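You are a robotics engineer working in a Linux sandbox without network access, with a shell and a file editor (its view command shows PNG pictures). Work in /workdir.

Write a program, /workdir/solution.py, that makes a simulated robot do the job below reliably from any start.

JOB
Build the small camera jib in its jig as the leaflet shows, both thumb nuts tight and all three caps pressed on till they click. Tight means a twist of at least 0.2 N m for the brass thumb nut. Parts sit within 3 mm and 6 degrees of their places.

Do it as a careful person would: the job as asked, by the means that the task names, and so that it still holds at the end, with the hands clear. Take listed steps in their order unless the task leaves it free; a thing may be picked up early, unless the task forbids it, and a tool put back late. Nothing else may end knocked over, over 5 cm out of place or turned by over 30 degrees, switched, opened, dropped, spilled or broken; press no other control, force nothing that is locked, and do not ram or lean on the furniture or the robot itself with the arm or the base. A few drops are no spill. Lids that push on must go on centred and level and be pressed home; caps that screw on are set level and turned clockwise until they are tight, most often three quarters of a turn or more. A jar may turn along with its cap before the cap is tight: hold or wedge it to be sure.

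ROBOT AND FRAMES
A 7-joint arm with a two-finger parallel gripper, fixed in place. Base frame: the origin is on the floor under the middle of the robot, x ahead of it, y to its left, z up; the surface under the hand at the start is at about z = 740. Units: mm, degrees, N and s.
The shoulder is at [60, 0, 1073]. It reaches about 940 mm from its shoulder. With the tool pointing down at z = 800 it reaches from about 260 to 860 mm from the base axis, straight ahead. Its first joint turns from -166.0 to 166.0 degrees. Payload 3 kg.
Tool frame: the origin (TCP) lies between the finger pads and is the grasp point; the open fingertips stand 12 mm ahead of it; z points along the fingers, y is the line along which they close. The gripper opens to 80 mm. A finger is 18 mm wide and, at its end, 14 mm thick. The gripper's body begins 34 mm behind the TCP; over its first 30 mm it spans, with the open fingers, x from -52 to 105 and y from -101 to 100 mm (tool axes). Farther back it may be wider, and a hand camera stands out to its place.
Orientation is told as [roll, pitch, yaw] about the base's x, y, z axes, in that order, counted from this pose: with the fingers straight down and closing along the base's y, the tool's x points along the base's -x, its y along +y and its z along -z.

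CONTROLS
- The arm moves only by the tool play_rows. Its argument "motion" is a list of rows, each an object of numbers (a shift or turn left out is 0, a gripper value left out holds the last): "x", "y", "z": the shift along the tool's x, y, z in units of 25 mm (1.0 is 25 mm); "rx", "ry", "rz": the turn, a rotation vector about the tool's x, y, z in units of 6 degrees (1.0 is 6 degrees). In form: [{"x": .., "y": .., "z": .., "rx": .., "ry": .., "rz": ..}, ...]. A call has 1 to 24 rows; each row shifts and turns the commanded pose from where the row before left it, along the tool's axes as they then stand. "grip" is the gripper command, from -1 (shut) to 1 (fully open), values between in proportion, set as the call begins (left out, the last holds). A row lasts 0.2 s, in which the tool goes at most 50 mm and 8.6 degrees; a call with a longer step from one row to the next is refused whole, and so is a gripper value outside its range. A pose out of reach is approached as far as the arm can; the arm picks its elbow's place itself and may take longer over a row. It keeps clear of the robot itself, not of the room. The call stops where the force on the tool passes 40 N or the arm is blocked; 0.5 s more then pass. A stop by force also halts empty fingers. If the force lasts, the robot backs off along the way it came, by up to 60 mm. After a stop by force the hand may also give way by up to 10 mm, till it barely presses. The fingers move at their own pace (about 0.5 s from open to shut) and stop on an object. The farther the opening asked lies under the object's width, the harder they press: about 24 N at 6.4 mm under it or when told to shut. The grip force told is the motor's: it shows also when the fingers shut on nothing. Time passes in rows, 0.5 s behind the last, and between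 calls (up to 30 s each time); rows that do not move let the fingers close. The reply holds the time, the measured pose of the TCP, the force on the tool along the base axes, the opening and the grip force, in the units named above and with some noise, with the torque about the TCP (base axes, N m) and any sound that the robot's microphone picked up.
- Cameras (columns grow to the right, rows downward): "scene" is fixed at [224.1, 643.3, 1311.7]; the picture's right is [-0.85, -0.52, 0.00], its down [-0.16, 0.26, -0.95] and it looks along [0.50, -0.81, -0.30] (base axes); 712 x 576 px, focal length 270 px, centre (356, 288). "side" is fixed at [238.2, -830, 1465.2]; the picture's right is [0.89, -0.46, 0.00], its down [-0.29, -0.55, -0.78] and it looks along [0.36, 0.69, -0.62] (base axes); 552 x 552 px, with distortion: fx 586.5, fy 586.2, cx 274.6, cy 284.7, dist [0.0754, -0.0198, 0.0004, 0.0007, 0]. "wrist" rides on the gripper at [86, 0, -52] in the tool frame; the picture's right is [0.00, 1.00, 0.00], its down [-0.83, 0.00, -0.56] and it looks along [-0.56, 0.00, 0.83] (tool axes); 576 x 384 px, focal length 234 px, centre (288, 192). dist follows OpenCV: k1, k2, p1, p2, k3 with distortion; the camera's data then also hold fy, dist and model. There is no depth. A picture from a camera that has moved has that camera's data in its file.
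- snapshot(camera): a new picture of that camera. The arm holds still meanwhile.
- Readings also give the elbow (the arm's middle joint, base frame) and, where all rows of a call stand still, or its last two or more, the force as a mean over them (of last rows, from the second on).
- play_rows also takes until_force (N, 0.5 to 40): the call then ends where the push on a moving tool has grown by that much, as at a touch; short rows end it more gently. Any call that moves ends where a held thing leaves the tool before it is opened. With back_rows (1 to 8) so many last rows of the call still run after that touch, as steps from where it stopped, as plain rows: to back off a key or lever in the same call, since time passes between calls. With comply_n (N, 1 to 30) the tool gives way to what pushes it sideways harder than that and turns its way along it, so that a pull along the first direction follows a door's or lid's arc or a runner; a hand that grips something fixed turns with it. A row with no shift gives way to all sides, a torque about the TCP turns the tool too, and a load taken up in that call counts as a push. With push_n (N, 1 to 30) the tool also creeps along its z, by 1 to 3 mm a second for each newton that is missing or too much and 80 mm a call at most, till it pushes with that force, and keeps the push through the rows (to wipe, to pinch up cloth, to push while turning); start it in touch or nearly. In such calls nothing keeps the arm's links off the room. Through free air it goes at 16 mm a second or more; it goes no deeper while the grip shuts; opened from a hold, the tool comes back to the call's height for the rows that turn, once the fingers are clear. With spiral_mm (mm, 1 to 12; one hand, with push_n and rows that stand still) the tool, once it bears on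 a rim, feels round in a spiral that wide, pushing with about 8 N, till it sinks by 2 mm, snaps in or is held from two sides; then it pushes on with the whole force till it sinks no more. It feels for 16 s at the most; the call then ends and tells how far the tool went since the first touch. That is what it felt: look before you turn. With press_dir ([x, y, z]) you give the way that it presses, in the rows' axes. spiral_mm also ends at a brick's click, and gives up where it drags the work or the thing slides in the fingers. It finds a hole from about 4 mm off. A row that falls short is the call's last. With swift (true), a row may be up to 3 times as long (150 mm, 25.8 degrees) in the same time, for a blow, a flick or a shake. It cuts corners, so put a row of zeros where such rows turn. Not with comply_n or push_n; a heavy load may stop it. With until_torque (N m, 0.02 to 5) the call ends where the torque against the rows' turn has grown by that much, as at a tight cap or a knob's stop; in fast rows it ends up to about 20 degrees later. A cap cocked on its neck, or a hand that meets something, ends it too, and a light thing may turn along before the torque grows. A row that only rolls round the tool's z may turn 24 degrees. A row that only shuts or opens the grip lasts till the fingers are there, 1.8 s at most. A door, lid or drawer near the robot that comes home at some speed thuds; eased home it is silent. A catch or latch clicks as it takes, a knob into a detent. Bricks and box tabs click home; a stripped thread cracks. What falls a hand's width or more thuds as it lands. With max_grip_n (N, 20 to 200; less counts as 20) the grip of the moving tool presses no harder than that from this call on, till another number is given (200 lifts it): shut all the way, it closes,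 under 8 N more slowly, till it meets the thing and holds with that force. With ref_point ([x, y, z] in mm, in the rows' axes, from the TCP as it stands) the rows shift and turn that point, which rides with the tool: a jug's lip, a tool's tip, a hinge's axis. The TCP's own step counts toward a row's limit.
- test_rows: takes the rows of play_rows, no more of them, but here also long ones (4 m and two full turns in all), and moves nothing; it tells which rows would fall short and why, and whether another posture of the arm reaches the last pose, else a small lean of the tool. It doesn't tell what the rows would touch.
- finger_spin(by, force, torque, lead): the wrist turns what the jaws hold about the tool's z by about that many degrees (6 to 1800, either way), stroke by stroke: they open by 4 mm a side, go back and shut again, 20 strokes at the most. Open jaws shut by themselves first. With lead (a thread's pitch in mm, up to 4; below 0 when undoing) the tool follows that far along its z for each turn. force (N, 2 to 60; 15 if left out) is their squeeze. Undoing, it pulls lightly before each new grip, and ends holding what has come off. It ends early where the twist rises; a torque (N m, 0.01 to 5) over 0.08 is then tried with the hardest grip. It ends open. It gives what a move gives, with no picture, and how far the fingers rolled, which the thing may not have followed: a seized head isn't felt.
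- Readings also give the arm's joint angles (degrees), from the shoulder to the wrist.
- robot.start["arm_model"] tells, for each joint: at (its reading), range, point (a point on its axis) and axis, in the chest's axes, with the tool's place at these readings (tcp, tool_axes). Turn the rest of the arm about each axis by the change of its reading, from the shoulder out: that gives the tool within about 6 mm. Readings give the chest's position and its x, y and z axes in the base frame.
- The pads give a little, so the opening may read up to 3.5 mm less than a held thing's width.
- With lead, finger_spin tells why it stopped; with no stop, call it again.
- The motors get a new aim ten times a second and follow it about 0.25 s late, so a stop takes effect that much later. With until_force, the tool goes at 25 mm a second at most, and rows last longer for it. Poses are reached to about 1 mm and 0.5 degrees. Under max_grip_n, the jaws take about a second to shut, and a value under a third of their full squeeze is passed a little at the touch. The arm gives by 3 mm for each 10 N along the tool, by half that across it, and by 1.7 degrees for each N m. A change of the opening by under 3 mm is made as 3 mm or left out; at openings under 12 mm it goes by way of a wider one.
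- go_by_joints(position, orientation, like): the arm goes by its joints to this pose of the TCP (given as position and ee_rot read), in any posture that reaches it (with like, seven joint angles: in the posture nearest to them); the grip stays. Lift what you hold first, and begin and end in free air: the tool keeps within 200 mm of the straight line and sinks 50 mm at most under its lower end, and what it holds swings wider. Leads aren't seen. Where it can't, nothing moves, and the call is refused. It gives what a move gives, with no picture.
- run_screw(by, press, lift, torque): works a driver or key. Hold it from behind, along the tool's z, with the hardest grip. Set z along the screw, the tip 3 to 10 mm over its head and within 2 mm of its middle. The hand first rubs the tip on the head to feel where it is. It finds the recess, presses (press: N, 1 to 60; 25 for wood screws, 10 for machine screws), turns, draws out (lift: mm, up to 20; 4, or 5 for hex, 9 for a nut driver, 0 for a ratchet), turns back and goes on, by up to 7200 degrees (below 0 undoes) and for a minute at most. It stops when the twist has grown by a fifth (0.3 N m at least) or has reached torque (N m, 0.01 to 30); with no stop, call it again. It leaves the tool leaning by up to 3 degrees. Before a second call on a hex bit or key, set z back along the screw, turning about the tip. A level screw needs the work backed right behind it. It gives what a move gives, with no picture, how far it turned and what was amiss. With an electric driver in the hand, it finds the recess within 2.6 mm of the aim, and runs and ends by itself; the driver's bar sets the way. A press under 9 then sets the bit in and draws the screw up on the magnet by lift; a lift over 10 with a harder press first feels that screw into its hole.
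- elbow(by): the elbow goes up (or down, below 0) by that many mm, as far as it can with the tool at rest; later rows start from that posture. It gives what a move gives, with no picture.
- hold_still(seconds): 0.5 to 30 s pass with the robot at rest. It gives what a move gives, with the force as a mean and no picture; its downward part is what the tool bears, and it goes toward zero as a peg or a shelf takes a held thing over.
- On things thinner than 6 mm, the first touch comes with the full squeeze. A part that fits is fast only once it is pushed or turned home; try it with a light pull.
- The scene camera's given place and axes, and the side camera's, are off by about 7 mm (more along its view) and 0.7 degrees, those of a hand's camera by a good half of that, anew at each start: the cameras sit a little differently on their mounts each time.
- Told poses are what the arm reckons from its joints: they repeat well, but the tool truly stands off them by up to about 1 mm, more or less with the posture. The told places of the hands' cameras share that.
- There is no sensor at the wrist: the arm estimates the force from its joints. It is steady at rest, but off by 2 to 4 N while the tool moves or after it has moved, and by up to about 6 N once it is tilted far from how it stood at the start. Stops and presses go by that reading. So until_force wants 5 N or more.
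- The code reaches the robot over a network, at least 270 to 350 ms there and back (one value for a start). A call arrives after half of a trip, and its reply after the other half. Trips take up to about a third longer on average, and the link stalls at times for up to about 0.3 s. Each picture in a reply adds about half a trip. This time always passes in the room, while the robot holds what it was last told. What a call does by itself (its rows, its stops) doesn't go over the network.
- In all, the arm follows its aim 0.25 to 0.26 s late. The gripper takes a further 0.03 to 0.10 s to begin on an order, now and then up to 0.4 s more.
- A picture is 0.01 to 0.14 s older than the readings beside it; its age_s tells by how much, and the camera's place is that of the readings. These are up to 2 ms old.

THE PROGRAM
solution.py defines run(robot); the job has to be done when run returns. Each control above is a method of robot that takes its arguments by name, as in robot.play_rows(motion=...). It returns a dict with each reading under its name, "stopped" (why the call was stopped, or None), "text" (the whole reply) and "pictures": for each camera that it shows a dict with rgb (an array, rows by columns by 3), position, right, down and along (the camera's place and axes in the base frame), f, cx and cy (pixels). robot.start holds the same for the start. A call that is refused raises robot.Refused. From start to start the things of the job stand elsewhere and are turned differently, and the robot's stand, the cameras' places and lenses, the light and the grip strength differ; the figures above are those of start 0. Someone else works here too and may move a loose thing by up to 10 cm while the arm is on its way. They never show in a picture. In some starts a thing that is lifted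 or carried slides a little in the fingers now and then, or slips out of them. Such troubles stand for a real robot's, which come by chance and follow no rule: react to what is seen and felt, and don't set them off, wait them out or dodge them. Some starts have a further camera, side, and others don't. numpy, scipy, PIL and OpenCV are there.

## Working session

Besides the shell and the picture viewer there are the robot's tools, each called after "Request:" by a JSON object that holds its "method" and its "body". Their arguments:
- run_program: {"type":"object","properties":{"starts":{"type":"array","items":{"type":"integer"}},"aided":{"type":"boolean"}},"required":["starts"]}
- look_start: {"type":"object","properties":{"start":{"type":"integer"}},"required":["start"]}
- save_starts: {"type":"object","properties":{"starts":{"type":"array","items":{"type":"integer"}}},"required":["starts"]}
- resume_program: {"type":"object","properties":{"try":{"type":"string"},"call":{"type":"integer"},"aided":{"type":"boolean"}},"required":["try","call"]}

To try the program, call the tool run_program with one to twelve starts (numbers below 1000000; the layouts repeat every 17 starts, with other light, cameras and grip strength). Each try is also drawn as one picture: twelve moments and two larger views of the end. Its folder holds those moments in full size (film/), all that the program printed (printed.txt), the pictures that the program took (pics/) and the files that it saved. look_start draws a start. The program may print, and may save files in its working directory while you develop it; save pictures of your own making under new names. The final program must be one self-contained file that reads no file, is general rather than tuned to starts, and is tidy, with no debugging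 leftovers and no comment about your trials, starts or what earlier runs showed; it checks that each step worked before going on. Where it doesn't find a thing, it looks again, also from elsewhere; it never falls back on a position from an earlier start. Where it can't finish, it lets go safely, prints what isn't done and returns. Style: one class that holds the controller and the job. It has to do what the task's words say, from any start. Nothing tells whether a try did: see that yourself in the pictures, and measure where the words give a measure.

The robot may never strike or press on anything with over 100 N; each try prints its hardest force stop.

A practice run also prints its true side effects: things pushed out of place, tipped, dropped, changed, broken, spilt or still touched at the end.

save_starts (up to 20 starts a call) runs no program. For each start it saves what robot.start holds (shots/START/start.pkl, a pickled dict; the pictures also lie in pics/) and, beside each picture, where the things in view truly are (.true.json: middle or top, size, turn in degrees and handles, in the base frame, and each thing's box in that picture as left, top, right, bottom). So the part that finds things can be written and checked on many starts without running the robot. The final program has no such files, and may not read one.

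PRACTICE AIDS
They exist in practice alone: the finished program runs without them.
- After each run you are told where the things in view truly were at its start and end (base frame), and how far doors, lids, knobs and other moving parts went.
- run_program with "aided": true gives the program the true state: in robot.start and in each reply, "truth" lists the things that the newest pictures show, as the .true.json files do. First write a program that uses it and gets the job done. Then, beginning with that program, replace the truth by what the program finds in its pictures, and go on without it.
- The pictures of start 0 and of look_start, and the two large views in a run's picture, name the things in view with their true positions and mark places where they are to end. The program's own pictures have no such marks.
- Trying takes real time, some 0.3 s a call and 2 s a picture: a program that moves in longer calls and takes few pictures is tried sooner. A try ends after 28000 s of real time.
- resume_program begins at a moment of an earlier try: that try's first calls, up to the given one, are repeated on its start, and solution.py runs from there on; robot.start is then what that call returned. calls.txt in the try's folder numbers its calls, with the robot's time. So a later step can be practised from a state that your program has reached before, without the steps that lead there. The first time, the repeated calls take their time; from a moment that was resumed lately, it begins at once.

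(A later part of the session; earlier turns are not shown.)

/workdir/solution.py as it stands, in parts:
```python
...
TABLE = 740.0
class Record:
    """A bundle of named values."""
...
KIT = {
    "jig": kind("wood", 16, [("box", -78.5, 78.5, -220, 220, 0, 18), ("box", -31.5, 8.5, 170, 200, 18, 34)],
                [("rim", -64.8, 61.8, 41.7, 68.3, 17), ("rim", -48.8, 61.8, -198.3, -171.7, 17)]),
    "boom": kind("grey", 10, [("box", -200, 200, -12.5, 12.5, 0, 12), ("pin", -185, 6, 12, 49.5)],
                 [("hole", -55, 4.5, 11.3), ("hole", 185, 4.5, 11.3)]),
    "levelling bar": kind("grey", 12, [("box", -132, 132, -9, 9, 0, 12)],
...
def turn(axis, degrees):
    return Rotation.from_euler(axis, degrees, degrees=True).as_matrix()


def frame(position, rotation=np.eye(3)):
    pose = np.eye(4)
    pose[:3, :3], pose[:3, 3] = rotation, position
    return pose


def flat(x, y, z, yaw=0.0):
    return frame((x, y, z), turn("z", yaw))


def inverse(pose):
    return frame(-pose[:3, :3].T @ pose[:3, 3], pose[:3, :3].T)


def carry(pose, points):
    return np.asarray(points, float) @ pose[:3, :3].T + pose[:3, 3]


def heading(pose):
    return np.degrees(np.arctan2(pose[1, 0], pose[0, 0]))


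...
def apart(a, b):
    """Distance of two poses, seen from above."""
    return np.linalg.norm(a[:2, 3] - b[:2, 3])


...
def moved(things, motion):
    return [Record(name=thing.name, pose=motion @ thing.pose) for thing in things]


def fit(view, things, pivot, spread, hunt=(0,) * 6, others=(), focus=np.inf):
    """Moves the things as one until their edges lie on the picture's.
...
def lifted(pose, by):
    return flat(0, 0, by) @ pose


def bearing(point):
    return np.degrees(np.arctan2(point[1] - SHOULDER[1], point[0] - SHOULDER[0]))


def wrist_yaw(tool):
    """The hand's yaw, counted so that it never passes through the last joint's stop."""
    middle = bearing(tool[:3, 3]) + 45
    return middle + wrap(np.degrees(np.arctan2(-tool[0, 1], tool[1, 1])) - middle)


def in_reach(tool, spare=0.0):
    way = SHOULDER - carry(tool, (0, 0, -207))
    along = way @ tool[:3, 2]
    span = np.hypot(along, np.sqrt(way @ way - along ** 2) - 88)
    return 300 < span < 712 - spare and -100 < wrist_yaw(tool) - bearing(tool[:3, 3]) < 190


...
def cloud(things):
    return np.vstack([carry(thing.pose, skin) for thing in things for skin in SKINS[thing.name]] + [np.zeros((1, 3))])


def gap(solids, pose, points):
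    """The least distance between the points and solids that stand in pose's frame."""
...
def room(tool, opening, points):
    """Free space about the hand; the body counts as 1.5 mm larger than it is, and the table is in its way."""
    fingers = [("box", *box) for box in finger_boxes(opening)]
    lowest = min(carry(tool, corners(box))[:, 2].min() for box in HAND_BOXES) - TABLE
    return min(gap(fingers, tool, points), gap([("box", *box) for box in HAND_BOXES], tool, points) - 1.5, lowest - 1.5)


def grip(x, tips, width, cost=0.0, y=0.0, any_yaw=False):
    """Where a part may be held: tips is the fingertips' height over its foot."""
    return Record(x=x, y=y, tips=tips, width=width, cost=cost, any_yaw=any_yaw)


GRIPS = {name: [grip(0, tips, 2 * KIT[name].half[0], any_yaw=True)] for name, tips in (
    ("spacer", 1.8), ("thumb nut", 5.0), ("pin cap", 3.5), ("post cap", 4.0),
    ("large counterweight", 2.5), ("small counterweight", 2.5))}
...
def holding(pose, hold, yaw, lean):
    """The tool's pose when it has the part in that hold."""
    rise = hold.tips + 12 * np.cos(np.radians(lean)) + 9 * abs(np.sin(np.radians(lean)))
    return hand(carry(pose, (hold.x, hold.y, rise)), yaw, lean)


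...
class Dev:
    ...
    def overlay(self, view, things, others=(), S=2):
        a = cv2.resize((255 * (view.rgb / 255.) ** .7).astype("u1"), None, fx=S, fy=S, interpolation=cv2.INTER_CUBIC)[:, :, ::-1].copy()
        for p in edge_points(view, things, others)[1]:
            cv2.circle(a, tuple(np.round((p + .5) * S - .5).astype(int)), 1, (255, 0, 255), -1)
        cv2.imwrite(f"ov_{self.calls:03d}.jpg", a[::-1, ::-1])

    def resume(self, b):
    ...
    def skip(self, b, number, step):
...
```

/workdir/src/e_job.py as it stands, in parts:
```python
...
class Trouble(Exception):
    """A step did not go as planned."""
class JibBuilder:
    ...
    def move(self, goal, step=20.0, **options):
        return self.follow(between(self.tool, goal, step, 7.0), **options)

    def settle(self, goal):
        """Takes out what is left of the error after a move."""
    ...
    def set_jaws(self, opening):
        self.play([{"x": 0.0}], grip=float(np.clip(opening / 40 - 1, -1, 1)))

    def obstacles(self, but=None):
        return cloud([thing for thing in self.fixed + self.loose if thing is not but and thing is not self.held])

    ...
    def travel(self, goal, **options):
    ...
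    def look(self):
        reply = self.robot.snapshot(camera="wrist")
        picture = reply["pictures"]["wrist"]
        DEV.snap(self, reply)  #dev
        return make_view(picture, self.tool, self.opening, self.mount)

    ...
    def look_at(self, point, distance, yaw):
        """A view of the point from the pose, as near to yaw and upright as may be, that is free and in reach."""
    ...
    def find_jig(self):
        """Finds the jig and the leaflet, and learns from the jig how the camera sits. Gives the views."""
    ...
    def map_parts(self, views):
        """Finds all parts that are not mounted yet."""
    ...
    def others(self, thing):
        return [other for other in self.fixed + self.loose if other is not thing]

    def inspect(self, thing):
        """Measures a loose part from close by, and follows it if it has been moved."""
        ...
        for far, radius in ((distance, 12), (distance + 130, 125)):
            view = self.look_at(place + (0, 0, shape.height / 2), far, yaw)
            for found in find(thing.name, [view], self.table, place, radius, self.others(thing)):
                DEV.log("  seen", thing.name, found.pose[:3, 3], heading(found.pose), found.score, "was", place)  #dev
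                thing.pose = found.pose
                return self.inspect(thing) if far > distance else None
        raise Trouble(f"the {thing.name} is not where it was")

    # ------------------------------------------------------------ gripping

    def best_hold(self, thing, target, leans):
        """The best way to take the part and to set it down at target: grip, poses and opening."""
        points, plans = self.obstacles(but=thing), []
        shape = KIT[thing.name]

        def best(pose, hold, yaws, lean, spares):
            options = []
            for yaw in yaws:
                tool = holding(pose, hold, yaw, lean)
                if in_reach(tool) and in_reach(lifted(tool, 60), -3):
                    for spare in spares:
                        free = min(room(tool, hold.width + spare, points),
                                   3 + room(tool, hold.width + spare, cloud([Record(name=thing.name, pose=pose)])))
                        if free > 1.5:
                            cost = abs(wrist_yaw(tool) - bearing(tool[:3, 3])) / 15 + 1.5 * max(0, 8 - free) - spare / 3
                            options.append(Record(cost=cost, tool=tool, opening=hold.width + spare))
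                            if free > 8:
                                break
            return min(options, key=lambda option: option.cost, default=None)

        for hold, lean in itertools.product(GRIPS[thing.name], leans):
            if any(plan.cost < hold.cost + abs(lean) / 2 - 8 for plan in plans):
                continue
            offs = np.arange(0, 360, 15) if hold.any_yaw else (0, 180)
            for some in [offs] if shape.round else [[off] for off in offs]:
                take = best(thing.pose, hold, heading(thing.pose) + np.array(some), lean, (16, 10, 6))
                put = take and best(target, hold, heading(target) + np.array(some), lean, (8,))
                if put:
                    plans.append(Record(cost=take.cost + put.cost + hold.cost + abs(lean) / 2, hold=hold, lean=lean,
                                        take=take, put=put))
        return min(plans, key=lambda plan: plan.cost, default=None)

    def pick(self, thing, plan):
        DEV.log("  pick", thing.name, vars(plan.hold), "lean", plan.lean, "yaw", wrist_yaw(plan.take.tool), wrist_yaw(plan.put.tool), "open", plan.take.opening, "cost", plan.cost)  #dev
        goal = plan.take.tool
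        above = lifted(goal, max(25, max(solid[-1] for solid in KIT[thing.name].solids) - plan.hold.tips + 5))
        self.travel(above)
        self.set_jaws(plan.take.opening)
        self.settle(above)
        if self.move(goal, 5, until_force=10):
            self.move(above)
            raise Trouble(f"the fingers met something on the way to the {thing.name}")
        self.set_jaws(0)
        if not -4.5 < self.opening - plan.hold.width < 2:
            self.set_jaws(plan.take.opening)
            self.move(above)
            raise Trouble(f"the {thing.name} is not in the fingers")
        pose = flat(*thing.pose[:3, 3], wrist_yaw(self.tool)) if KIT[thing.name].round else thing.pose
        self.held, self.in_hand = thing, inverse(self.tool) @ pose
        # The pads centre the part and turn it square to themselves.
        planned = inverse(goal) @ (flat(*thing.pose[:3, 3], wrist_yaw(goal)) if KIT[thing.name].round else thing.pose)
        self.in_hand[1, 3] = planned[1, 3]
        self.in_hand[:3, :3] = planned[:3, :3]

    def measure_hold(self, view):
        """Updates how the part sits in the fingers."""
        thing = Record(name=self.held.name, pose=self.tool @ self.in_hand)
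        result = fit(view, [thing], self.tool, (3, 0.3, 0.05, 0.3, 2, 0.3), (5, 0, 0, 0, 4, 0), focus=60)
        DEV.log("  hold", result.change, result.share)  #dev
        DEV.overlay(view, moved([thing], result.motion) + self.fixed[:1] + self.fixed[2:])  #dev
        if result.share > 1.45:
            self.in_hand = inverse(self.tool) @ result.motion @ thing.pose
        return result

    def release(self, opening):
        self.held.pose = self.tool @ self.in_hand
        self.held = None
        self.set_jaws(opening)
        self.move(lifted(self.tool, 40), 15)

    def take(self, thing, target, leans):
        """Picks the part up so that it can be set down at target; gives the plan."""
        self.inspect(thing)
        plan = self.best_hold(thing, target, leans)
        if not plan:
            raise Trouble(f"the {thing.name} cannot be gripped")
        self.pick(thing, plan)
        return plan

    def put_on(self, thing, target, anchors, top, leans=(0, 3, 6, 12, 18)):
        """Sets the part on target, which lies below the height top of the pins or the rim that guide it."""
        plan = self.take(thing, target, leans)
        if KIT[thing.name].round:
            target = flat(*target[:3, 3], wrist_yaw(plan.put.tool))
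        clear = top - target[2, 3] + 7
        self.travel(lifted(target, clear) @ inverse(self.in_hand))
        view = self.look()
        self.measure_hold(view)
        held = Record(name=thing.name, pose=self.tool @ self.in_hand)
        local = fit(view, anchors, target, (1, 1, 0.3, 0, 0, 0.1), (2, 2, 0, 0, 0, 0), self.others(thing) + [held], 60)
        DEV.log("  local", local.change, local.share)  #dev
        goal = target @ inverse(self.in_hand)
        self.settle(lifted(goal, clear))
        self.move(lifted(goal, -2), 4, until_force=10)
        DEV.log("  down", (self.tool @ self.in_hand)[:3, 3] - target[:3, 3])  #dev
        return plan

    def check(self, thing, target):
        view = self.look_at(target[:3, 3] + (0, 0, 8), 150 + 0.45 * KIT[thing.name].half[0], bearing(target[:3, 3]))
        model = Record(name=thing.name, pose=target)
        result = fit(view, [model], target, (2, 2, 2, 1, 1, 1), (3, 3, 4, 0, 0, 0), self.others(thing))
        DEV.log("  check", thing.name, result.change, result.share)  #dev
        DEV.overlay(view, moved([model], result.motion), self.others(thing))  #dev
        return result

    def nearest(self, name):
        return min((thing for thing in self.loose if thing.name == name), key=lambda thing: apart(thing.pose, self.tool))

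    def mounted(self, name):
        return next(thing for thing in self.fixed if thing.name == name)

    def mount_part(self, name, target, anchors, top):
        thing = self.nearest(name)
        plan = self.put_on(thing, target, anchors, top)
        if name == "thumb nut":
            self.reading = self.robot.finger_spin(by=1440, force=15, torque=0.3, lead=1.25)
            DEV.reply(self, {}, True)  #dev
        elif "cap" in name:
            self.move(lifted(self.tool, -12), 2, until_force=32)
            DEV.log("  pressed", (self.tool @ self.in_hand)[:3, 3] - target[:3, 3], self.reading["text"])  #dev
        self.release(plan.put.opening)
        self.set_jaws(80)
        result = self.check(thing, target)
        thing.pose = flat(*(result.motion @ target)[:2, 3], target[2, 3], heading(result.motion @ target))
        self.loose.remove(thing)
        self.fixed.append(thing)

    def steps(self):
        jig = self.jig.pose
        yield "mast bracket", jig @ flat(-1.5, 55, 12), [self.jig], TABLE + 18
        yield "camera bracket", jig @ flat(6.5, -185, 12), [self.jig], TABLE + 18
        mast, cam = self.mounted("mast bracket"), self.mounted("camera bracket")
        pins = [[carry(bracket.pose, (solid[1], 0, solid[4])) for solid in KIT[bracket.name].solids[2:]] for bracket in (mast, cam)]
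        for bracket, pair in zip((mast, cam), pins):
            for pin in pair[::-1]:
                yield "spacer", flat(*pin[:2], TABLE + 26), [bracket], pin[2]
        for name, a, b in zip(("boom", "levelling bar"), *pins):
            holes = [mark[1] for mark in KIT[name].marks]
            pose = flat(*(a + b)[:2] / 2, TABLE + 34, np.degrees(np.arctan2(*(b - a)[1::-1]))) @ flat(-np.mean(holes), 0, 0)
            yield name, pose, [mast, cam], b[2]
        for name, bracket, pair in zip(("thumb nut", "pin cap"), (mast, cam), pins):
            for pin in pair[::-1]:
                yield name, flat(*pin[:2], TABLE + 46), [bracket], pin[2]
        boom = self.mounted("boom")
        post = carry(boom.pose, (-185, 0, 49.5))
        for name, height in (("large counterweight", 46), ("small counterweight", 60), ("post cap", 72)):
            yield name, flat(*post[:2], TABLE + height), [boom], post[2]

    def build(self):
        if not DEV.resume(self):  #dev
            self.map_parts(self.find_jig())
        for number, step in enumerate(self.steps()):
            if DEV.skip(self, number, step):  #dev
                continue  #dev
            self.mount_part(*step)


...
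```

```bash
cd /workdir && python3 - <<'E'
p='src/e_job.py'; s=open(p).read()
a=s.index('    # ------------------------------------------------------------ gripping')
s=s[:a]+'''    # ------------------------------------------------------------ gripping

    def best_hold(self, thing, target, leans, worst=12):
        """The best way to take the part and to let go of it at target, or None."""
        shape, points, plans = KIT[thing.name], self.obstacles(but=thing), []

        def best(pose, hold, offs, lean, spares):
            own, options = cloud([Record(name=thing.name, pose=pose)]), []
            for off in offs:
                tool = holding(pose, hold, heading(pose) + off, lean)
                for spare in spares if in_reach(tool) and in_reach(lifted(tool, 60), -3) else ():
                    free = min(room(tool, hold.width + spare, points), room(tool, hold.width + spare, own) + (spare > 5) * 4)
                    if free > 1.5:
                        cost = abs(wrist_yaw(tool) - bearing(tool[:3, 3])) / 15 + 1.5 * max(0, 7 - free) + (16 - spare) / 3
                        options.append(Record(cost=cost, tool=tool, opening=hold.width + spare))
                    if free > 7:
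                        break
            return min(options, key=lambda option: option.cost, default=None)

        for hold, lean in itertools.product(GRIPS[thing.name], leans):
            cost = hold.cost + abs(lean) / 2
            if hold.cost > worst or any(plan.cost < cost + 6 for plan in plans):
                continue
            offs = range(0, 360, 15) if hold.any_yaw else (0, 180)
            for some in [offs] if shape.round else [[off] for off in offs]:
                take = best(thing.pose, hold, some, lean, (16, 10, 6))
                for early in (0, 4, 8, 12) if thing.name == "levelling bar" else (0,):
                    put = take and best(lifted(target, early), hold, some, lean, (8,))
                    if put:
                        plans.append(Record(cost=cost + take.cost + put.cost + early / 2, hold=hold, lean=lean,
                                            take=take, put=put, early=early))
        return min(plans, key=lambda plan: plan.cost, default=None)

    def pick(self, thing, plan):
        DEV.log("  pick", thing.name, plan.hold.x, plan.hold.tips, "lean", plan.lean, "yaw", wrist_yaw(plan.take.tool), wrist_yaw(plan.put.tool), "open", plan.take.opening, "early", plan.early, "cost", plan.cost)  #dev
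        goal = plan.take.tool
        above = lifted(goal, np.clip(max(solid[-1] for solid in KIT[thing.name].solids) - plan.hold.tips + 5, 25, 40))
        self.travel(above)
        self.set_jaws(plan.take.opening)
        self.settle(above)
        if self.move(goal, 5, until_force=10):
            self.move(above)
            raise Trouble(f"the fingers met something on the way to the {thing.name}")
        self.set_jaws(0)
        if not -4 < self.opening - plan.hold.width < 2:
            self.set_jaws(plan.take.opening)
            self.move(above)
            raise Trouble(f"the {thing.name} did not get between the fingers")
        pose = flat(*thing.pose[:3, 3], wrist_yaw(goal)) if KIT[thing.name].round else thing.pose
        # The pads centre the part and turn it square to themselves.
        self.held, self.in_hand = thing, inverse(goal) @ pose
        self.in_hand[[0, 2], 3] = (inverse(self.tool) @ pose)[[0, 2], 3]

    def measure_hold(self, view):
        """Updates how the part sits in the fingers."""
        thing = Record(name=self.held.name, pose=self.tool @ self.in_hand)
        result = fit(view, [thing], self.tool, (2, 0.3, 0.3, 0.3, 0.5, 0.3), (2, 0, 0, 0, 0, 0), focus=60)
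        wide = fit(view, [thing], self.tool, (4, 0.3, 4, 0.3, 10, 0.3), (6, 0, 6, 0, 20, 0), focus=60)
        DEV.log("  hold", result.change, result.share, "wide", wide.change, wide.share)  #dev

    def release(self, opening):
        pose = self.tool @ self.in_hand
        self.held.pose, self.held = flat(*pose[:2, 3], TABLE, heading(pose)), None
        self.set_jaws(opening)
        self.move(lifted(self.tool, 40), 20)

    def free_spot(self, thing, yaw):
        """A place on the table, between the robot and the jig, with room about it."""
        points = self.obstacles(but=thing)
        spots = [flat(*carry(self.jig.pose, (x, y, 0)), yaw) for x in range(-310, -140, 20) for y in range(-260, 261, 20)]
        return max(spots, key=lambda spot: min(gap(KIT[thing.name].solids, spot, points), 60) - apart(spot, thing.pose) / 25)

    def set_down(self, spot):
        """Puts the held part on the table."""
        if KIT[self.held.name].round:
            spot = flat(*spot[:3, 3], heading(self.tool @ self.in_hand) + bearing(spot[:3, 3]) - bearing(self.tool[:3, 3]))
        self.travel(lifted(spot, 20) @ inverse(self.in_hand))
        self.move(lifted(spot, -2) @ inverse(self.in_hand), 4, until_force=7)
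        self.release(self.opening + 14)

    def fingertips_on(self, point, but):
        """The best pose for pressing on the point with the shut fingers."""
        points, options = self.obstacles(but), []
        for lean, off in itertools.product((0, 4, 8, 14), range(-90, 91, 15)):
            tool = holding(frame(point), grip(0, 0, 0), bearing(point) + off, lean)
            if in_reach(tool):
                options.append((min(room(tool, 0, points), 6) - abs(off) / 100 - lean / 4, tool))
        if not options:
            raise Trouble("the place is out of reach")
        return max(options, key=lambda option: option[0])[1]

    def drag_free(self, thing):
        """Draws a part that lies too close to something else away from it, with the fingertips on its top."""
        shape, points = KIT[thing.name], self.obstacles(but=thing)
        ways = [turn("z", angle)[:, 0] for angle in range(0, 360, 15)]
        way = max(ways, key=lambda way: sum(gap(shape.solids, frame(far * way) @ thing.pose, points) for far in (10, 20, 30)))
        tool = self.fingertips_on(carry(thing.pose, (0, 0, shape.height)) + 2 * way, thing)
        DEV.log("  drag", thing.name, way, wrist_yaw(tool))  #dev
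        self.travel(lifted(tool, 30))
        self.set_jaws(0)
        self.move(lifted(tool, -4), 5, until_force=6)
        slide = frame(30 * way) @ self.tool
        self.move(slide, 3, push_n=12)
        self.move(lifted(self.tool, 40))
        thing.pose = frame(25 * way) @ thing.pose

    def take(self, thing, target, leans):
        """Picks the part up so that it can be set on target, first shifting it if it lies badly. Gives the plan."""
        for _ in range(4):
            self.inspect(thing)
            plan = self.best_hold(thing, target, leans)
            if plan:
                self.pick(thing, plan)
                return plan
            spot = self.free_spot(thing, heading(target))
            plan = self.best_hold(thing, spot, (0, 6, 12, 18, 24, -18, -24, -30, -36, -42, -48), worst=99)
            if plan:
                self.pick(thing, plan)
                self.set_down(spot)
            else:
                self.drag_free(thing)
        raise Trouble(f"the {thing.name} cannot be gripped")

    # ------------------------------------------------------------ mounting

    def put_on(self, thing, target, anchors, top):
        """Sets the part on target, which lies below the height top of the pins or the rim that guide it."""
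        plan = self.take(thing, target, (0,) if thing.name == "thumb nut" else (0, 3, 6, 12))
        if KIT[thing.name].round:
            target = flat(*target[:3, 3], wrist_yaw(plan.put.tool))
        clear = top - target[2, 3] + 9
        self.travel(lifted(target, clear) @ inverse(self.in_hand))
        view = self.look()
        self.measure_hold(view)
        held = Record(name=thing.name, pose=self.tool @ self.in_hand)
        local = fit(view, anchors, target, (1, 1, 0.1, 0, 0, 0.1), (2, 2, 0, 0, 0, 0), self.others(thing) + [held], 60)
        DEV.log("  local", local.change, local.share)  #dev
        goal = target @ inverse(self.in_hand)
        self.settle(lifted(goal, clear))
        self.move(lifted(goal, plan.early or -2), 4, until_force=10)
        DEV.log("  down", (self.tool @ self.in_hand)[:3, 3] - target[:3, 3])  #dev
        return plan

    def check(self, thing, target):
        view = self.look_at(target[:3, 3] + (0, 0, 8), 150 + 0.45 * KIT[thing.name].half[0], bearing(target[:3, 3]))
        model = Record(name=thing.name, pose=target)
        result = fit(view, [model], target, (2, 2, 0.1, 0.1, 0.1, 1), (3, 3, 0, 0, 0, 0), self.others(thing))
        rise = fit(view, [model], target, (0.3, 0.3, 4, 1, 1, 0.3), (0, 0, 10, 0, 0, 0), self.others(thing))
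        DEV.log("  check", thing.name, result.change, result.share, "rise", rise.change, rise.share)  #dev
        return result

    def nearest(self, name):
        things = [thing for thing in self.loose if thing.name == name]
        if not things:
            raise Trouble(f"no {name} was found")
        return min(things, key=lambda thing: apart(thing.pose, self.tool))

    def mounted(self, name):
        return next(thing for thing in self.fixed if thing.name == name)

    def mount_part(self, name, target, anchors, top):
        thing = self.nearest(name)
        plan = self.put_on(thing, target, anchors, top)
        if name == "thumb nut":
            for _ in range(2):
                self.reading = self.robot.finger_spin(by=1800, force=15, torque=0.3, lead=1.25)
                DEV.reply(self, {}, True)  #dev
        elif "cap" in name:
            self.move(lifted(self.tool, -14), 2, until_force=32)
            DEV.log("  pressed", (self.tool @ self.in_hand)[:3, 3] - target[:3, 3], self.reading["text"])  #dev
        self.release(plan.put.opening)
        self.set_jaws(80)
        thing.pose = target
        result = self.check(thing, target)
        thing.pose = flat(*(result.motion @ target)[:2, 3], target[2, 3], heading(result.motion @ target))
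        self.loose.remove(thing)
        self.fixed.append(thing)

'''+s[s.index('    def steps(self)'):]
s=s.replace('''        if not DEV.resume(self):  #dev
            self.map_parts(self.find_jig())
''','''        self.map_parts(self.find_jig())
''').replace('''            if DEV.skip(self, number, step):  #dev
                continue  #dev
''','''            DEV.log("STEP", number, step[0], "t", self.reading["time_s"])  #dev
''')
s=s.replace('''        DEV.overlay(view, moved([thing], result.motion) + self.fixed[:1] + self.fixed[2:])  #dev
''','')
open(p,'w').write(s)
E
cat > src/y_dev.py <<'E'


import pickle
np.set_printoptions(precision=2, suppress=True, linewidth=220)


class Dev:
    calls = 0

    def log(self, *a):
        with open("log.txt", "a") as f:
            print(f"[{self.calls}]", *[round(float(x), 2) if isinstance(x, (float, np.floating)) else x for x in a], file=f)

    def reply(self, b, options, full=False):
        self.calls += 1
        r = b.reading
        extra = {k: v for k, v in r.items() if k not in ("position", "ee_rot", "ft_force", "torque", "grip_width", "grip_force",
                 "joint angles", "stopped", "text", "time_s", "elbow", "chest position", "chest axes", "pictures", "truth", "mean force")
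                 and "joints allow" not in k and "stopped" not in k}
        self.log("    >", options, r["position"], r["ee_rot"], "F", r["ft_force"], "T", r["torque"], "w", r["grip_width"], r["grip_force"],
                 "STOP " + r["stopped"][:90] if r["stopped"] else "", ("EXTRA", extra) if extra else "")
        if full:
            self.log("TEXT", repr(r["text"]))

    def snap(self, b, reply):
        self.calls += 1
        picture = dict(reply["pictures"]["wrist"])
        picture["rgb"] = cv2.imencode(".png", np.asarray(picture["rgb"]))[1]
        self.truth = reply.get("truth")
        pickle.dump(dict(picture=picture, tool=b.tool, opening=b.opening, mount=b.mount, table=b.table, truth=self.truth,
                         held=b.held and b.held.name, in_hand=b.in_hand, fixed=[(t.name, t.pose) for t in b.fixed],
                         loose=[(t.name, t.pose) for t in b.loose if t is not b.held]), open(f"view_{self.calls:03d}.pkl", "wb"))

    def things(self, things):
        self.log("map", "; ".join(f"{t.name} {t.pose[0, 3]:.0f},{t.pose[1, 3]:.0f} {heading(t.pose):.0f} s{t.score:.2f}" for t in things))


DEV = Dev()
E
cat > dev/build.sh <<'E'
#!/bin/sh
cd /workdir && cat src/[a-y]_*.py > solution.py && python3 -c "import solution"
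E
dev/build.sh
```

```text
(no output)
```

Request:
{"method": "run_program", "body": {"starts": [0,3,7]}}

```text
start 0: the program crashed; ended at 79 s after 33 calls; force stops 0; side effects: none; picture: runs/011_start0/film.png
truly, at the start (base frame, mm): mast bracket middle [795.0, 184.0, 761.0], turned -88.0 degrees; camera bracket middle [801.0, -435.0, 763.0], turned -87.0 degrees; spacer middle [460.0, -314.0, 744.0], turned -64.0 degrees; spacer middle [521.0, -427.0, 744.0], turned -110.0 degrees; spacer middle [557.0, -381.0, 744.0], turned -95.0 degrees; spacer middle [640.0, -414.0, 744.0], turned -101.0 degrees; jib boom middle [543.0, -129.0, 765.0], turned -96.0 degrees; leveling bar middle [629.0, -110.0, 746.0], turned -87.0 degrees; large counterweight middle [551.0, 124.0, 747.0], turned -94.0 degrees; small counterweight middle [594.0, 259.0, 746.0], turned -59.0 degrees; brass thumb nut middle [683.0, 128.0, 748.0], turned -122.0 degrees; pin cap middle [697.0, -553.0, 747.0], turned -111.0 degrees; brass thumb nut middle [751.0, 278.0, 748.0], turned -114.0 degrees; pin cap middle [700.0, -512.0, 747.0], turned -103.0 degrees; post cap middle [703.0, 258.0, 748.0], turned -93.0 degrees
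truly, at the end (base frame, mm): mast bracket middle [795.0, 183.0, 761.0], turned -88.0 degrees; camera bracket middle [801.0, -435.0, 763.0], turned -87.0 degrees; spacer middle [460.0, -314.0, 744.0], turned -64.0 degrees; spacer middle [521.0, -427.0, 744.0], turned -110.0 degrees; spacer middle [557.0, -381.0, 744.0], turned -95.0 degrees; spacer middle [640.0, -414.0, 744.0], turned -101.0 degrees; jib boom middle [543.0, -129.0, 765.0], turned -96.0 degrees; leveling bar middle [629.0, -110.0, 746.0], turned -87.0 degrees; large counterweight middle [551.0, 124.0, 747.0], turned -94.0 degrees; small counterweight middle [594.0, 259.0, 746.0], turned -59.0 degrees; brass thumb nut middle [683.0, 128.0, 748.0], turned -122.0 degrees; pin cap middle [697.0, -553.0, 747.0], turned -111.0 degrees; brass thumb nut middle [751.0, 278.0, 748.0], turned -114.0 degrees; pin cap middle [700.0, -512.0, 747.0], turned -103.0 degrees; post cap middle [703.0, 258.0, 748.0], turned -93.0 degrees; leaflet middle [968.0, -99.0, 873.0], turned -85.0 degrees
Traceback (most recent call last):
  File "solution.py", line 1010, in run
    JibBuilder(robot).build()
    ~~~~~~~~~~~~~~~~~~~~~~~^^
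  File "solution.py", line 1006, in build
    self.mount_part(*step)
    ~~~~~~~~~~~~~~~^^^^^^^
  File "solution.py", line 965, in mount_part
    plan = self.put_on(thing, target, anchors, top)
  File "solution.py", line 934, in put_on
    self.travel(lifted(target, clear) @ inverse(self.in_hand))
    ~~~~~~~~~~~^^^^^^^^^^^^^^^^^^^^^^^^^^^^^^^^^^^^^^^^^^^^^^^
  File "solution.py", line 718, in travel
    raise Trouble(f"the arm was stopped on its way ({self.reading['stopped']})")
<run_path>.Trouble: the arm was stopped on its way (stopped in row 5: the held thing left the tool; the commanded pose is now the measured one)

start 3: the program crashed; ended at 448 s after 182 calls; force stops 0; side effects: none; picture: runs/011_start3/film.png
truly, at the start (base frame, mm): mast bracket middle [831.0, 157.0, 761.0], turned -122.0 degrees; camera bracket middle [750.0, -449.0, 763.0], turned -88.0 degrees; spacer middle [590.0, -294.0, 744.0], turned -99.0 degrees; spacer middle [446.0, -336.0, 744.0], turned -64.0 degrees; spacer middle [522.0, -372.0, 744.0], turned -124.0 degrees; spacer middle [597.0, -443.0, 744.0], turned -107.0 degrees; jib boom middle [535.0, -100.0, 765.0], turned -91.0 degrees; leveling bar middle [627.0, -53.0, 746.0], turned -103.0 degrees; large counterweight middle [473.0, 18.0, 747.0], turned -86.0 degrees; small counterweight middle [686.0, 126.0, 746.0], turned -95.0 degrees; brass thumb nut middle [630.0, 125.0, 748.0], turned -101.0 degrees; pin cap middle [629.0, -516.0, 747.0], turned -92.0 degrees; brass thumb nut middle [822.0, 242.0, 748.0], turned -110.0 degrees; pin cap middle [717.0, -528.0, 747.0], turned -76.0 degrees; post cap middle [537.0, 166.0, 748.0], turned -117.0 degrees
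truly, at the end (base frame, mm): mast bracket middle [748.0, -75.0, 773.0], turned -90.0 degrees; camera bracket middle [756.0, -332.0, 775.0], turned -90.0 degrees; spacer middle [792.0, -75.0, 770.0], turned -69.0 degrees; spacer middle [793.0, -316.0, 770.0], turned -22.0 degrees; spacer middle [738.0, -75.0, 770.0], turned -80.0 degrees; spacer middle [739.0, -316.0, 770.0], turned -61.0 degrees; jib boom middle [738.0, -130.0, 799.0], turned -90.0 degrees; leveling bar middle [793.0, -195.0, 780.0], turned 90.0 degrees; large counterweight middle [473.0, 18.0, 747.0], turned -86.0 degrees; small counterweight middle [686.0, 126.0, 746.0], turned -95.0 degrees; brass thumb nut middle [793.0, -75.0, 795.0], turned 119.0 degrees; pin cap middle [629.0, -516.0, 747.0], turned -92.0 degrees; brass thumb nut middle [822.0, 242.0, 748.0], turned -110.0 degrees; pin cap middle [717.0, -528.0, 747.0], turned -76.0 degrees; post cap middle [537.0, 166.0, 748.0], turned -117.0 degrees; leaflet middle [1015.0, -171.0, 873.0], turned -89.0 degrees
Traceback (most recent call last):
  File "solution.py", line 1010, in run
    JibBuilder(robot).build()
    ~~~~~~~~~~~~~~~~~~~~~~~^^
  File "solution.py", line 1006, in build
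    self.mount_part(*step)
    ~~~~~~~~~~~~~~~^^^^^^^
  File "solution.py", line 976, in mount_part
    result = self.check(thing, target)
  File "solution.py", line 947, in check
    view = self.look_at(target[:3, 3] + (0, 0, 8), 150 + 0.45 * KIT[thing.name].half[0], bearing(target[:3, 3]))
  File "solution.py", line 742, in look_at
    return self.look_from(pose)
           ~~~~~~~~~~~~~~^^^^^^
  File "solution.py", line 731, in look_from
    self.travel(pose)
    ~~~~~~~~~~~^^^^^^
  File "solution.py", line 713, in travel
    for corner in self.route(goal):
                  ~~~~~~~~~~^^^^^^
  File "solution.py", line 709, in route
    raise Trouble("there is no clear way")
<run_path>.Trouble: there is no clear way

start 7: the program crashed; ended at 528 s after 215 calls; force stops 0; side effects: none; picture: runs/011_start7/film.png
truly, at the start (base frame, mm): mast bracket middle [758.0, 118.0, 761.0], turned -96.0 degrees; camera bracket middle [807.0, -448.0, 763.0], turned -58.0 degrees; spacer middle [715.0, -459.0, 744.0], turned -56.0 degrees; spacer middle [508.0, -345.0, 744.0], turned -57.0 degrees; spacer middle [625.0, -385.0, 744.0], turned -67.0 degrees; spacer middle [576.0, -455.0, 744.0], turned -119.0 degrees; jib boom middle [561.0, -120.0, 765.0], turned -92.0 degrees; leveling bar middle [653.0, -113.0, 746.0], turned -87.0 degrees; large counterweight middle [604.0, 157.0, 747.0], turned -85.0 degrees; small counterweight middle [652.0, 305.0, 746.0], turned -116.0 degrees; brass thumb nut middle [847.0, 204.0, 748.0], turned -100.0 degrees; pin cap middle [614.0, -528.0, 747.0], turned -113.0 degrees; brass thumb nut middle [796.0, 263.0, 748.0], turned -117.0 degrees; pin cap middle [666.0, -539.0, 747.0], turned -67.0 degrees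; post cap middle [622.0, 237.0, 748.0], turned -107.0 degrees
truly, at the end (base frame, mm): mast bracket middle [748.0, -75.0, 773.0], turned -90.0 degrees; camera bracket middle [756.0, -331.0, 775.0], turned -90.0 degrees; spacer middle [793.0, -315.0, 770.0], turned -23.0 degrees; spacer middle [738.0, -75.0, 770.0], turned -13.0 degrees; spacer middle [793.0, -75.0, 770.0], turned -46.0 degrees; spacer middle [739.0, -315.0, 770.0], turned -74.0 degrees; jib boom middle [738.0, -130.0, 799.0], turned -90.0 degrees; leveling bar middle [793.0, -195.0, 780.0], turned -90.0 degrees; large counterweight middle [604.0, 157.0, 747.0], turned -85.0 degrees; small counterweight middle [652.0, 305.0, 746.0], turned -116.0 degrees; brass thumb nut middle [793.0, -75.0, 794.0], turned -45.0 degrees; pin cap middle [614.0, -528.0, 747.0], turned -113.0 degrees; brass thumb nut middle [796.0, 263.0, 748.0], turned -117.0 degrees; pin cap middle [666.0, -539.0, 747.0], turned -67.0 degrees; post cap middle [622.0, 237.0, 748.0], turned -107.0 degrees; leaflet middle [982.0, -78.0, 873.0], turned -76.0 degrees
Traceback (most recent call last):
  File "solution.py", line 1010, in run
    JibBuilder(robot).build()
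    ~~~~~~~~~~~~~~~~~~~~~~~^^
  File "solution.py", line 1006, in build
    self.mount_part(*step)
    ~~~~~~~~~~~~~~~^^^^^^^
  File "solution.py", line 976, in mount_part
    result = self.check(thing, target)
  File "solution.py", line 947, in check
    view = self.look_at(target[:3, 3] + (0, 0, 8), 150 + 0.45 * KIT[thing.name].half[0], bearing(target[:3, 3]))
  File "solution.py", line 742, in look_at
    return self.look_from(pose)
           ~~~~~~~~~~~~~~^^^^^^
  File "solution.py", line 731, in look_from
    self.travel(pose)
    ~~~~~~~~~~~^^^^^^
  File "solution.py", line 713, in travel
    for corner in self.route(goal):
                  ~~~~~~~~~~^^^^^^
  File "solution.py", line 709, in route
    raise Trouble("there is no clear way")
<run_path>.Trouble: there is no clear way
```

```bash
cd /workdir && tail -9 runs/011_start0/log.txt | cut -c1-220; for i in 3 7; do echo == $i; grep -E 'STEP|pick|hold|local|down|check|drag|STOP|TEXT' runs/011_start$i/log.txt | grep -v 'EXTRA' | sed 's/  */ /g' | cut -c1-150 | grep -v TEXT; grep TEXT runs/011_start$i/log.txt | cut -c1-900; done
```

```text
[27]     > {} [787.9, 183.3, 798.8] [0.0, 0.0, 2.2] F [0.8, -0.2, 0.1] T [0.04, 0.11, 0.13] w 79.9 0.0  
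[28]     > {'grip': 0.02499999999999991} [787.5, 183.2, 798.3] [0.0, 0.0, 2.2] F [0.3, 0.3, -0.4] T [0.02, 0.05, 0.12] w 41.0 0.1  
[28]    miss [-0.7   0.49 -0.7 ] [0.  0.  0.1]
[29]     > {} [788.3, 183.8, 797.9] [0.0, 0.1, 2.2] F [1.4, -1.0, 0.3] T [0.12, 0.14, 0.14] w 41.0 0.1  
[29]    miss [ 0.13 -0.08 -1.1 ] [-0.  -0.1  0.1]
[30]     > {} [788.3, 184.2, 799.8] [0.0, 0.1, 2.2] F [0.1, 0.5, 0.1] T [-0.02, 0.06, 0.1] w 41.0 0.0  
[31]     > {'until_force': 10} [788.8, 183.2, 759.6] [0.0, 0.1, 2.2] F [-0.3, -1.3, -0.5] T [0.18, 0.14, 0.03] w 41.0 0.1  
[32]     > {'grip': -1.0} [788.7, 183.1, 759.7] [-0.1, 0.0, 2.2] F [0.2, -0.6, -1.1] T [0.11, 0.18, 0.05] w 24.6 24.1  
[33]     > {} [786.3, 170.9, 817.9] [0.0, 0.0, 2.2] F [0.0, 0.6, -0.3] T [-0.12, 0.17, -0.04] w 0.0 14.6 STOP stopped in row 5: the held thing left the tool; the commanded pose is now the measured one 
== 3
[23] STEP 0 mast bracket t 43.0
[26] pick mast bracket -8 8.2 lean 0 yaw -32.42 0.12 open 41 early 0 cost 13.25
[32] hold [ 0.25 0.21 -0.11 -0.14 -0.48 -0.03] 0.86 wide [ 0.43 0.24 -0.91 -0.16 0.09 -0.04] 0.92
[32] local [ 0.21 0.87 0.02 0. -0. 0.02] 0.75
[35] down [ 0.13 0.33 -0.17]
[40] check mast bracket [-0.14 0.29 0.03 -0.02 -0. -0.39] 0.96 rise [-0.24 0.23 0.89 -0.28 0.15 -0.37] 0.96
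[40] STEP 1 camera bracket t 91.9
[43] pick camera bracket -12 8.2 lean 6 yaw 2.45 0.12 open 41 early 0 cost 16.04
[50] hold [-0.35 0.03 0.03 0.06 -0.39 -0.15] 0.75 wide [-0.3 0.02 -0.14 0.1 -0.58 -0.18] 0.73
[50] local [-0.12 0.47 -0.01 -0. 0. 0.01] 0.86
[51] down [-0.16 0.19 0. ]
[56] check camera bracket [-0.93 -0.21 0.01 -0.02 0.03 -0.29] 0.88 rise [-0.55 -0.32 -0.24 -0.09 -0.09 -0.09] 0.84
[56] STEP 2 spacer t 118.5
[59] pick spacer 0 1.8 lean 0 yaw -30.0 0.0 open 38 early 0 cost 9.05
[67] hold [-1.62 0.2 0.08 -0.02 0.16 0. ] 0.94 wide [-2.14 0.17 0.39 -0.02 0.58 0. ] 0.96
[67] local [-0.05 0.09 0.03 -0. 0. 0.04] 0.89
[70] down [ 0.41 -0. -0.1 ]
[75] check spacer [ 0.78 -0.14 0. -0. -0. -0. ] 0.94 rise [ 0.04 -0.04 1.14 0.01 -0.24 -0. ] 0.91
[75] STEP 3 spacer t 146.2
[78] pick spacer 0 1.8 lean 0 yaw -45.0 -0.0 open 38 early 0 cost 9.43
[86] hold [-1.67 0.2 0.09 -0.04 0.16 0. ] 0.89 wide [-3.04 0.13 1.55 -0.02 -2.87 -0. ] 0.96
[86] local [ 0.24 -0.2 0.03 -0. 0. 0.05] 0.91
[89] down [ 0.2 0.01 -0.2 ]
[94] check spacer [ 0.76 -0.13 0.01 -0. 0. 0. ] 0.94 rise [ 0.05 -0.02 1.1 -0.13 0.16 -0. ] 0.88
[94] STEP 4 spacer t 177.3
[97] pick spacer 0 1.8 lean 3 yaw -45.0 0.0 open 38 early 0 cost 11.85
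[103] hold [-2.5 -0.15 -0.1 0.04 -0.02 -0. ] 0.91 wide [-1.77 -0.15 -0.8 0.03 0.96 -0. ] 0.91
[103] local [ 1.08 0.12 0.01 -0. 0. 0.06] 0.94
[106] > {'until_force': 10} [795.5, -316.3, 809.7] [-0.2, -3.2, 0.1] F [-2.2, 0.5, 2.4] T [0.09, -0.21, 0.07] w 20.6 39.8 STOP stopped in row 6: the f
[106] down [ 0.39 0.2 28.9 ]
[111] check spacer [ 0.34 0.39 -0.01 -0. 0. -0. ] 0.82 rise [ 0.21 0.27 0.04 -0.46 0.18 -0. ] 0.81
[111] STEP 5 spacer t 204.0
[114] pick spacer 0 1.8 lean 0 yaw -45.0 0.0 open 38 early 0 cost 10.6
[122] hold [-1.19 0.25 0.11 -0.06 0.17 0. ] 0.65 wide [-3.61 0.27 2.32 -0.06 -2.5 -0. ] 0.83
[122] local [ 0.38 0.07 -0. -0. 0. 0.02] 0.98
[124] down [0.15 0.09 0.1 ]
[129] check spacer [ 0.23 -0.24 0.01 -0. -0.01 -0. ] 0.85 rise [-0.06 -0.03 0.72 -0.2 -0.51 0. ] 0.85
[129] STEP 6 boom t 233.0
[132] pick boom -15 3 lean 0 yaw -90.5 -90.07 open 41 early 0 cost 13.38
[138] hold [ 0.54 0.44 0.52 -0.08 -0.38 -0.17] 0.91 wide [ 0.1 0.39 1.11 -0.03 -0.38 -0.16] 0.9
[138] local [-0.07 0.18 0.02 -0. 0. 0.04] 0.8
[141] > {'until_force': 10} [739.8, -116.4, 807.7] [0.0, 0.0, -90.1] F [0.1, 0.5, 0.9] T [0.06, 0.12, 0.08] w 24.8 40.5 STOP stopped in row 5: the for
[141] down [-0.35 -0.29 18.83]
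[146] check boom [ 0.44 -0.06 0.01 0.03 -0.09 0.35] 0.92 rise [-0.02 0.06 0.11 0.88 -0.38 0.18] 0.91
[146] STEP 7 levelling bar t 264.8
[149] pick levelling bar -30 4.5 lean 12 yaw 75.0 -90.07 open 34 early 0 cost 35.84
[158] hold [ 0.18 0.51 -0.14 -0.09 0.56 -0.15] 0.89 wide [ 0.04 0.26 0.68 -0.1 0.12 -0.3 ] 0.94
[158] local [-0.09 0.32 -0. -0. -0. 0.01] 0.73
[161] > {'until_force': 10} [794.6, -166.3, 793.5] [0.0, -12.0, -90.1] F [-0.1, -0.6, 1.4] T [-0.17, 0.11, 0.18] w 17.1 39.5 STOP stopped in row 9: th
[161] down [-0.5 0.02 0.9 ]
[166] check levelling bar [ 0.3 0.72 0. -0. -0.02 0.18] 0.96 rise [ 0.04 0.39 0.43 -0.25 -0.37 -0.04] 0.96
[166] STEP 8 thumb nut t 303.6
[169] pick thumb nut 0 5.0 lean 0 yaw 15.0 0.0 open 41.4 early 0 cost 6.24
[176] hold [-0.09 -0.03 0.03 0.06 -0.44 0. ] 0.84 wide [-1.11 -0.19 0.81 0.04 -1.96 0. ] 0.95
[176] local [-0.28 0.35 0.01 -0. 0. 0.06] 0.82
[177] > {'until_force': 10} [794.9, -75.8, 810.1] [-0.2, 0.0, 0.1] F [-0.2, 0.7, 1.0] T [-0.01, 0.13, 0.12] w 24.8 40.4 STOP stopped in row 5: the for
[177] down [0.03 0.32 7.4 ]
[178] TEXT 'time_s: 384.0\nposition: [793.6, -75.7, 808.5]\nee_rot: [0.3, 0.5, -121.0]\nft_force: [0.5, -0.2, 0.5]\nmean force: [0.5, -0.22, 0.44]\ntorque: [0.01, 0.04, 0.05]\ngrip_width: 38.8\ngrip_force: 0.1\njoint angles: [9.5, 55.1, -21.0, 76.9, 22.4, 51.6, 103.9]\nelbow: [363.9, 20.9, 1191.0]\nchest position: [0.1, 0.0, 1072.8]\nchest axes: [[1.0, 0.0, 0.0], [0.0, 1.0, 0.0], [0.0, 0.0, 1.0]]\nfingers rolled: 1020.0\nstrokes: 7'
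[179] TEXT 'time_s: 444.1\nposition: [793.5, -76.3, 807.1]\nee_rot: [0.5, 0.0, -121.6]\nft_force: [0.7, 0.5, 1.1]\nmean force: [0.88, 0.45, 1.17]\ntorque: [-0.04, 0.23, 0.05]\ngrip_width: 38.8\ngrip_force: 0.1\njoint angles: [9.8, 55.3, -21.4, 76.8, 22.3, 51.5, 104.7]\nelbow: [364.1, 22.2, 1189.9]\nchest position: [0.1, 0.0, 1072.8]\nchest axes: [[1.0, 0.0, 0.0], [0.0, 1.0, 0.0], [0.0, 0.0, 1.0]]\nfingers rolled: 900.0\nstrokes: 6'
== 7
[23] STEP 0 mast bracket t 42.3
[26] pick mast bracket -10 22 lean 0 yaw -5.71 0.0 open 18 early 0 cost 18.32
[32] hold [-0.06 0.04 -0.03 -0.03 0.25 -0.13] 0.36 wide [ 1.67 0.67 6.91 -0.11 -0.05 -0.22] 0.45
[32] local [ 0.51 0.03 -0.03 -0. 0. -0.01] 0.85
[35] down [-0.47 -0.17 -0.28]
[40] check mast bracket [-0.27 0.76 -0.03 -0.01 0.01 -0.11] 0.88 rise [-0.05 0.2 3.43 -1.08 -1.27 -0.14] 0.84
[40] STEP 1 camera bracket t 90.9
[43] pick camera bracket -18 22 lean -30 yaw 106.54 75.0 open 24 early 0 cost 44.41
[50] > {'until_force': 7} [422.0, 10.8, 777.5] [0.1, 30.3, 75.1] F [0.3, -1.7, 1.8] T [0.19, 0.06, 0.0] w 7.5 21.0 STOP stopped in row 6: the force on
[55] pick camera bracket 5 8.2 lean 0 yaw 0.98 0.0 open 41 early 0 cost 19.52
[61] hold [-0.52 0.28 0.13 0.12 -0.09 -0.13] 0.39 wide [ 0.77 0.16 -3.88 0.04 -2.11 -0.21] 0.37
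[61] local [-0.62 0.56 -0.01 -0. -0. -0.01] 0.94
[63] > {'until_force': 10} [761.8, -315.6, 772.1] [-0.1, -0.2, -0.1] F [0.0, -1.0, 2.3] T [0.1, 0.07, 0.14] w 24.5 21.1 STOP stopped in row 5: the for
[63] down [ 0.07 -0.63 -0.31]
[68] check camera bracket [-0.24 0.69 -0.01 -0.02 0.01 0.19] 0.82 rise [-0.07 0.2 -0.76 -0.93 -0.07 0.15] 0.81
[68] STEP 2 spacer t 150.8
[71] pick spacer 0 1.8 lean 0 yaw -30.0 -0.0 open 38 early 0 cost 9.24
[77] hold [-1.61 0.2 -0.05 -0.03 0.06 0. ] 0.33 wide [ 0.19 0.16 -1.58 -0.02 2.61 0. ] 0.42
[77] local [-0.62 0.03 -0.01 -0. 0. 0.01] 0.95
[80] > {'until_force': 10} [793.1, -74.4, 804.7] [0.0, -0.1, 0.2] F [2.2, -1.3, -0.2] T [0.1, 0.23, 0.03] w 21.1 21.0 STOP stopped in row 6: the force
[80] down [-0.03 -0.08 25.1 ]
[85] check spacer [-0.13 -0.35 0. -0. -0. -0. ] 0.91 rise [-0.04 -0.28 -0.07 0.06 -0.51 -0. ] 0.91
[85] STEP 3 spacer t 176.3
[88] pick spacer 0 1.8 lean 0 yaw -45.0 0.0 open 38 early 0 cost 9.48
[94] hold [-2.07 0.23 -0.08 -0.05 0.04 0. ] 0.5 wide [ 0.93 0.2 -2.66 -0.04 3.24 0. ] 0.64
[94] local [ 0.47 0.11 0.01 -0. 0. -0.01] 0.97
[97] > {'until_force': 10} [737.7, -74.1, 806.4] [-0.3, -0.1, -0.1] F [2.7, -2.1, 1.6] T [0.07, 0.41, 0.08] w 20.7 21.1 STOP stopped in row 5: the for
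[97] down [-0.39 0.04 26.6 ]
[102] check spacer [-0.07 0.47 0. -0. -0. 0. ] 0.93 rise [ 0.03 0.35 -0.04 -0.42 -0.45 -0. ] 0.91
[102] STEP 4 spacer t 203.7
[105] pick spacer 0 1.8 lean 3 yaw -30.0 0.0 open 38 early 0 cost 11.92
[113] hold [-1.51 0.14 -0.04 -0.03 0.04 0. ] 0.39 wide [-0.09 0.15 -1.39 -0.03 2.17 0. ] 0.4
[113] local [ 0.73 0.11 -0.02 -0. 0. -0.01] 0.9
[116] > {'until_force': 10} [793.2, -315.0, 808.6] [0.3, -2.9, 0.4] F [2.7, -1.2, 1.7] T [0.1, 0.44, 0.14] w 20.4 21.7 STOP stopped in row 6: the forc
[116] down [ 0.56 -0.76 28.6 ]
[121] check spacer [-0.41 -0.22 -0. -0. -0. -0. ] 0.82 rise [-0.1 -0.27 -0.26 -0.19 -0.25 -0. ] 0.84
[121] STEP 5 spacer t 232.6
[124] pick spacer 0 1.8 lean 0 yaw -45.0 -0.0 open 38 early 0 cost 10.48
[130] hold [-1.28 0.23 -0.01 -0.06 0.06 -0. ] 0.41 wide [-0.23 0.31 -1.49 -0.06 3.66 0. ] 0.43
[130] local [ 0.05 0.16 -0.01 -0. -0. 0.03] 0.74
[133] down [-0.12 -0.62 -0.1 ]
[138] check spacer [ 0.32 0.78 -0. -0. -0. -0. ] 0.83 rise [ 0.26 0.58 0.03 -0.77 0.06 0. ] 0.83
[138] STEP 6 boom t 260.7
[141] pick boom -15 3 lean 0 yaw -92.47 -89.99 open 41 early 0 cost 13.4
[149] hold [ 0.33 0.23 0.04 -0.02 0.18 -0.2 ] 0.88 wide [-0.54 0.1 1.11 0.01 -0.06 -0.26] 0.93
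[149] local [ 0.4 0.4 0.02 -0. 0. 0.03] 0.85
[152] down [ 0.22 -0.09 -0.28]
[157] check boom [ 0.18 0.02 -0.04 0.05 -0.01 0.01] 0.8 rise [ 0. 0.37 -0.37 0.94 -0.09 -0.04] 0.86
[157] STEP 7 levelling bar t 295.9
[165] drag levelling bar [-1. 0. 0.] -10.81
[168] > {'until_force': 6} [651.0, -112.9, 763.9] [0.1, 0.0, -10.9] F [1.1, -3.2, 1.9] T [0.34, 0.24, 0.13] w 0.0 15.2 STOP stopped in row 7: the forc
[173] pick levelling bar 15 4.5 lean 0 yaw -84.99 -89.99 open 34 early 0 cost 23.42
[180] hold [-0.05 -0.04 0.26 0.02 0.08 0.32] 0.87 wide [-0.15 -0.05 1.48 0. -0.45 0.22] 0.89
[180] local [ 0.31 0.84 -0. 0. 0. 0.02] 0.74
[181] down [-0.16 -0.21 -0.18]
[186] check levelling bar [ 0.62 -0.51 -0.01 0.03 0. -0.06] 0.79 rise [ 0.08 0.01 -0.43 1.08 -0.23 -0.18] 0.82
[186] STEP 8 thumb nut t 354.2
[189] pick thumb nut 0 5.0 lean 12 yaw -0.0 -0.0 open 41.4 early 0 cost 10.01
[195] > {'until_force': 7} [579.7, 49.1, 759.0] [-0.2, -12.0, -9.2] F [2.2, -2.5, 0.9] T [0.21, 0.38, 0.16] w 25.2 21.1 STOP stopped in row 6: the for
[200] pick thumb nut 0 5.0 lean 0 yaw -0.0 -0.0 open 41.4 early 0 cost 6.43
[207] hold [-0.09 0.66 -0.02 -0.08 -0.15 0. ] 0.69 wide [-0.96 0.81 0.61 -0.12 -1.1 -0. ] 0.77
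[207] local [-0.12 0.01 -0.01 -0. -0. -0.02] 0.91
[210] > {'until_force': 10} [793.1, -75.0, 810.6] [0.0, -0.2, 0.2] F [0.9, -2.0, 0.8] T [0.2, 0.19, 0.17] w 25.2 21.7 STOP stopped in row 5: the force
[210] down [ 0.43 -0.68 6.9 ]
[211] TEXT 'time_s: 456.2\nposition: [792.1, -76.0, 807.0]\nee_rot: [0.2, 0.5, -120.4]\nft_force: [0.2, -2.0, 0.4]\nmean force: [0.26, -2.02, 0.43]\ntorque: [0.09, 0.1, 0.08]\ngrip_width: 39.1\ngrip_force: 0.1\njoint angles: [9.3, 55.0, -20.7, 77.2, 22.2, 51.4, 103.3]\nelbow: [363.9, 19.9, 1190.9]\nchest position: [-0.0, 0.2, 1073.0]\nchest axes: [[1.0, 0.0, 0.0], [0.0, 1.0, 0.0], [0.0, 0.0, 1.0]]\nfingers rolled: 1020.0\nstrokes: 7'
[212] TEXT 'time_s: 523.9\nposition: [792.2, -75.7, 804.4]\nee_rot: [0.3, 0.1, -120.7]\nft_force: [0.8, -1.4, 0.9]\nmean force: [0.93, -1.47, 1.17]\ntorque: [0.08, 0.17, 0.03]\ngrip_width: 39.1\ngrip_force: 0.0\njoint angles: [9.7, 55.4, -21.2, 77.0, 22.2, 51.4, 103.8]\nelbow: [363.8, 22.1, 1189.0]\nchest position: [-0.0, 0.2, 1073.0]\nchest axes: [[1.0, 0.0, 0.0], [0.0, 1.0, 0.0], [0.0, 0.0, 1.0]]\nfingers rolled: 1080.0\nstrokes: 7'
```

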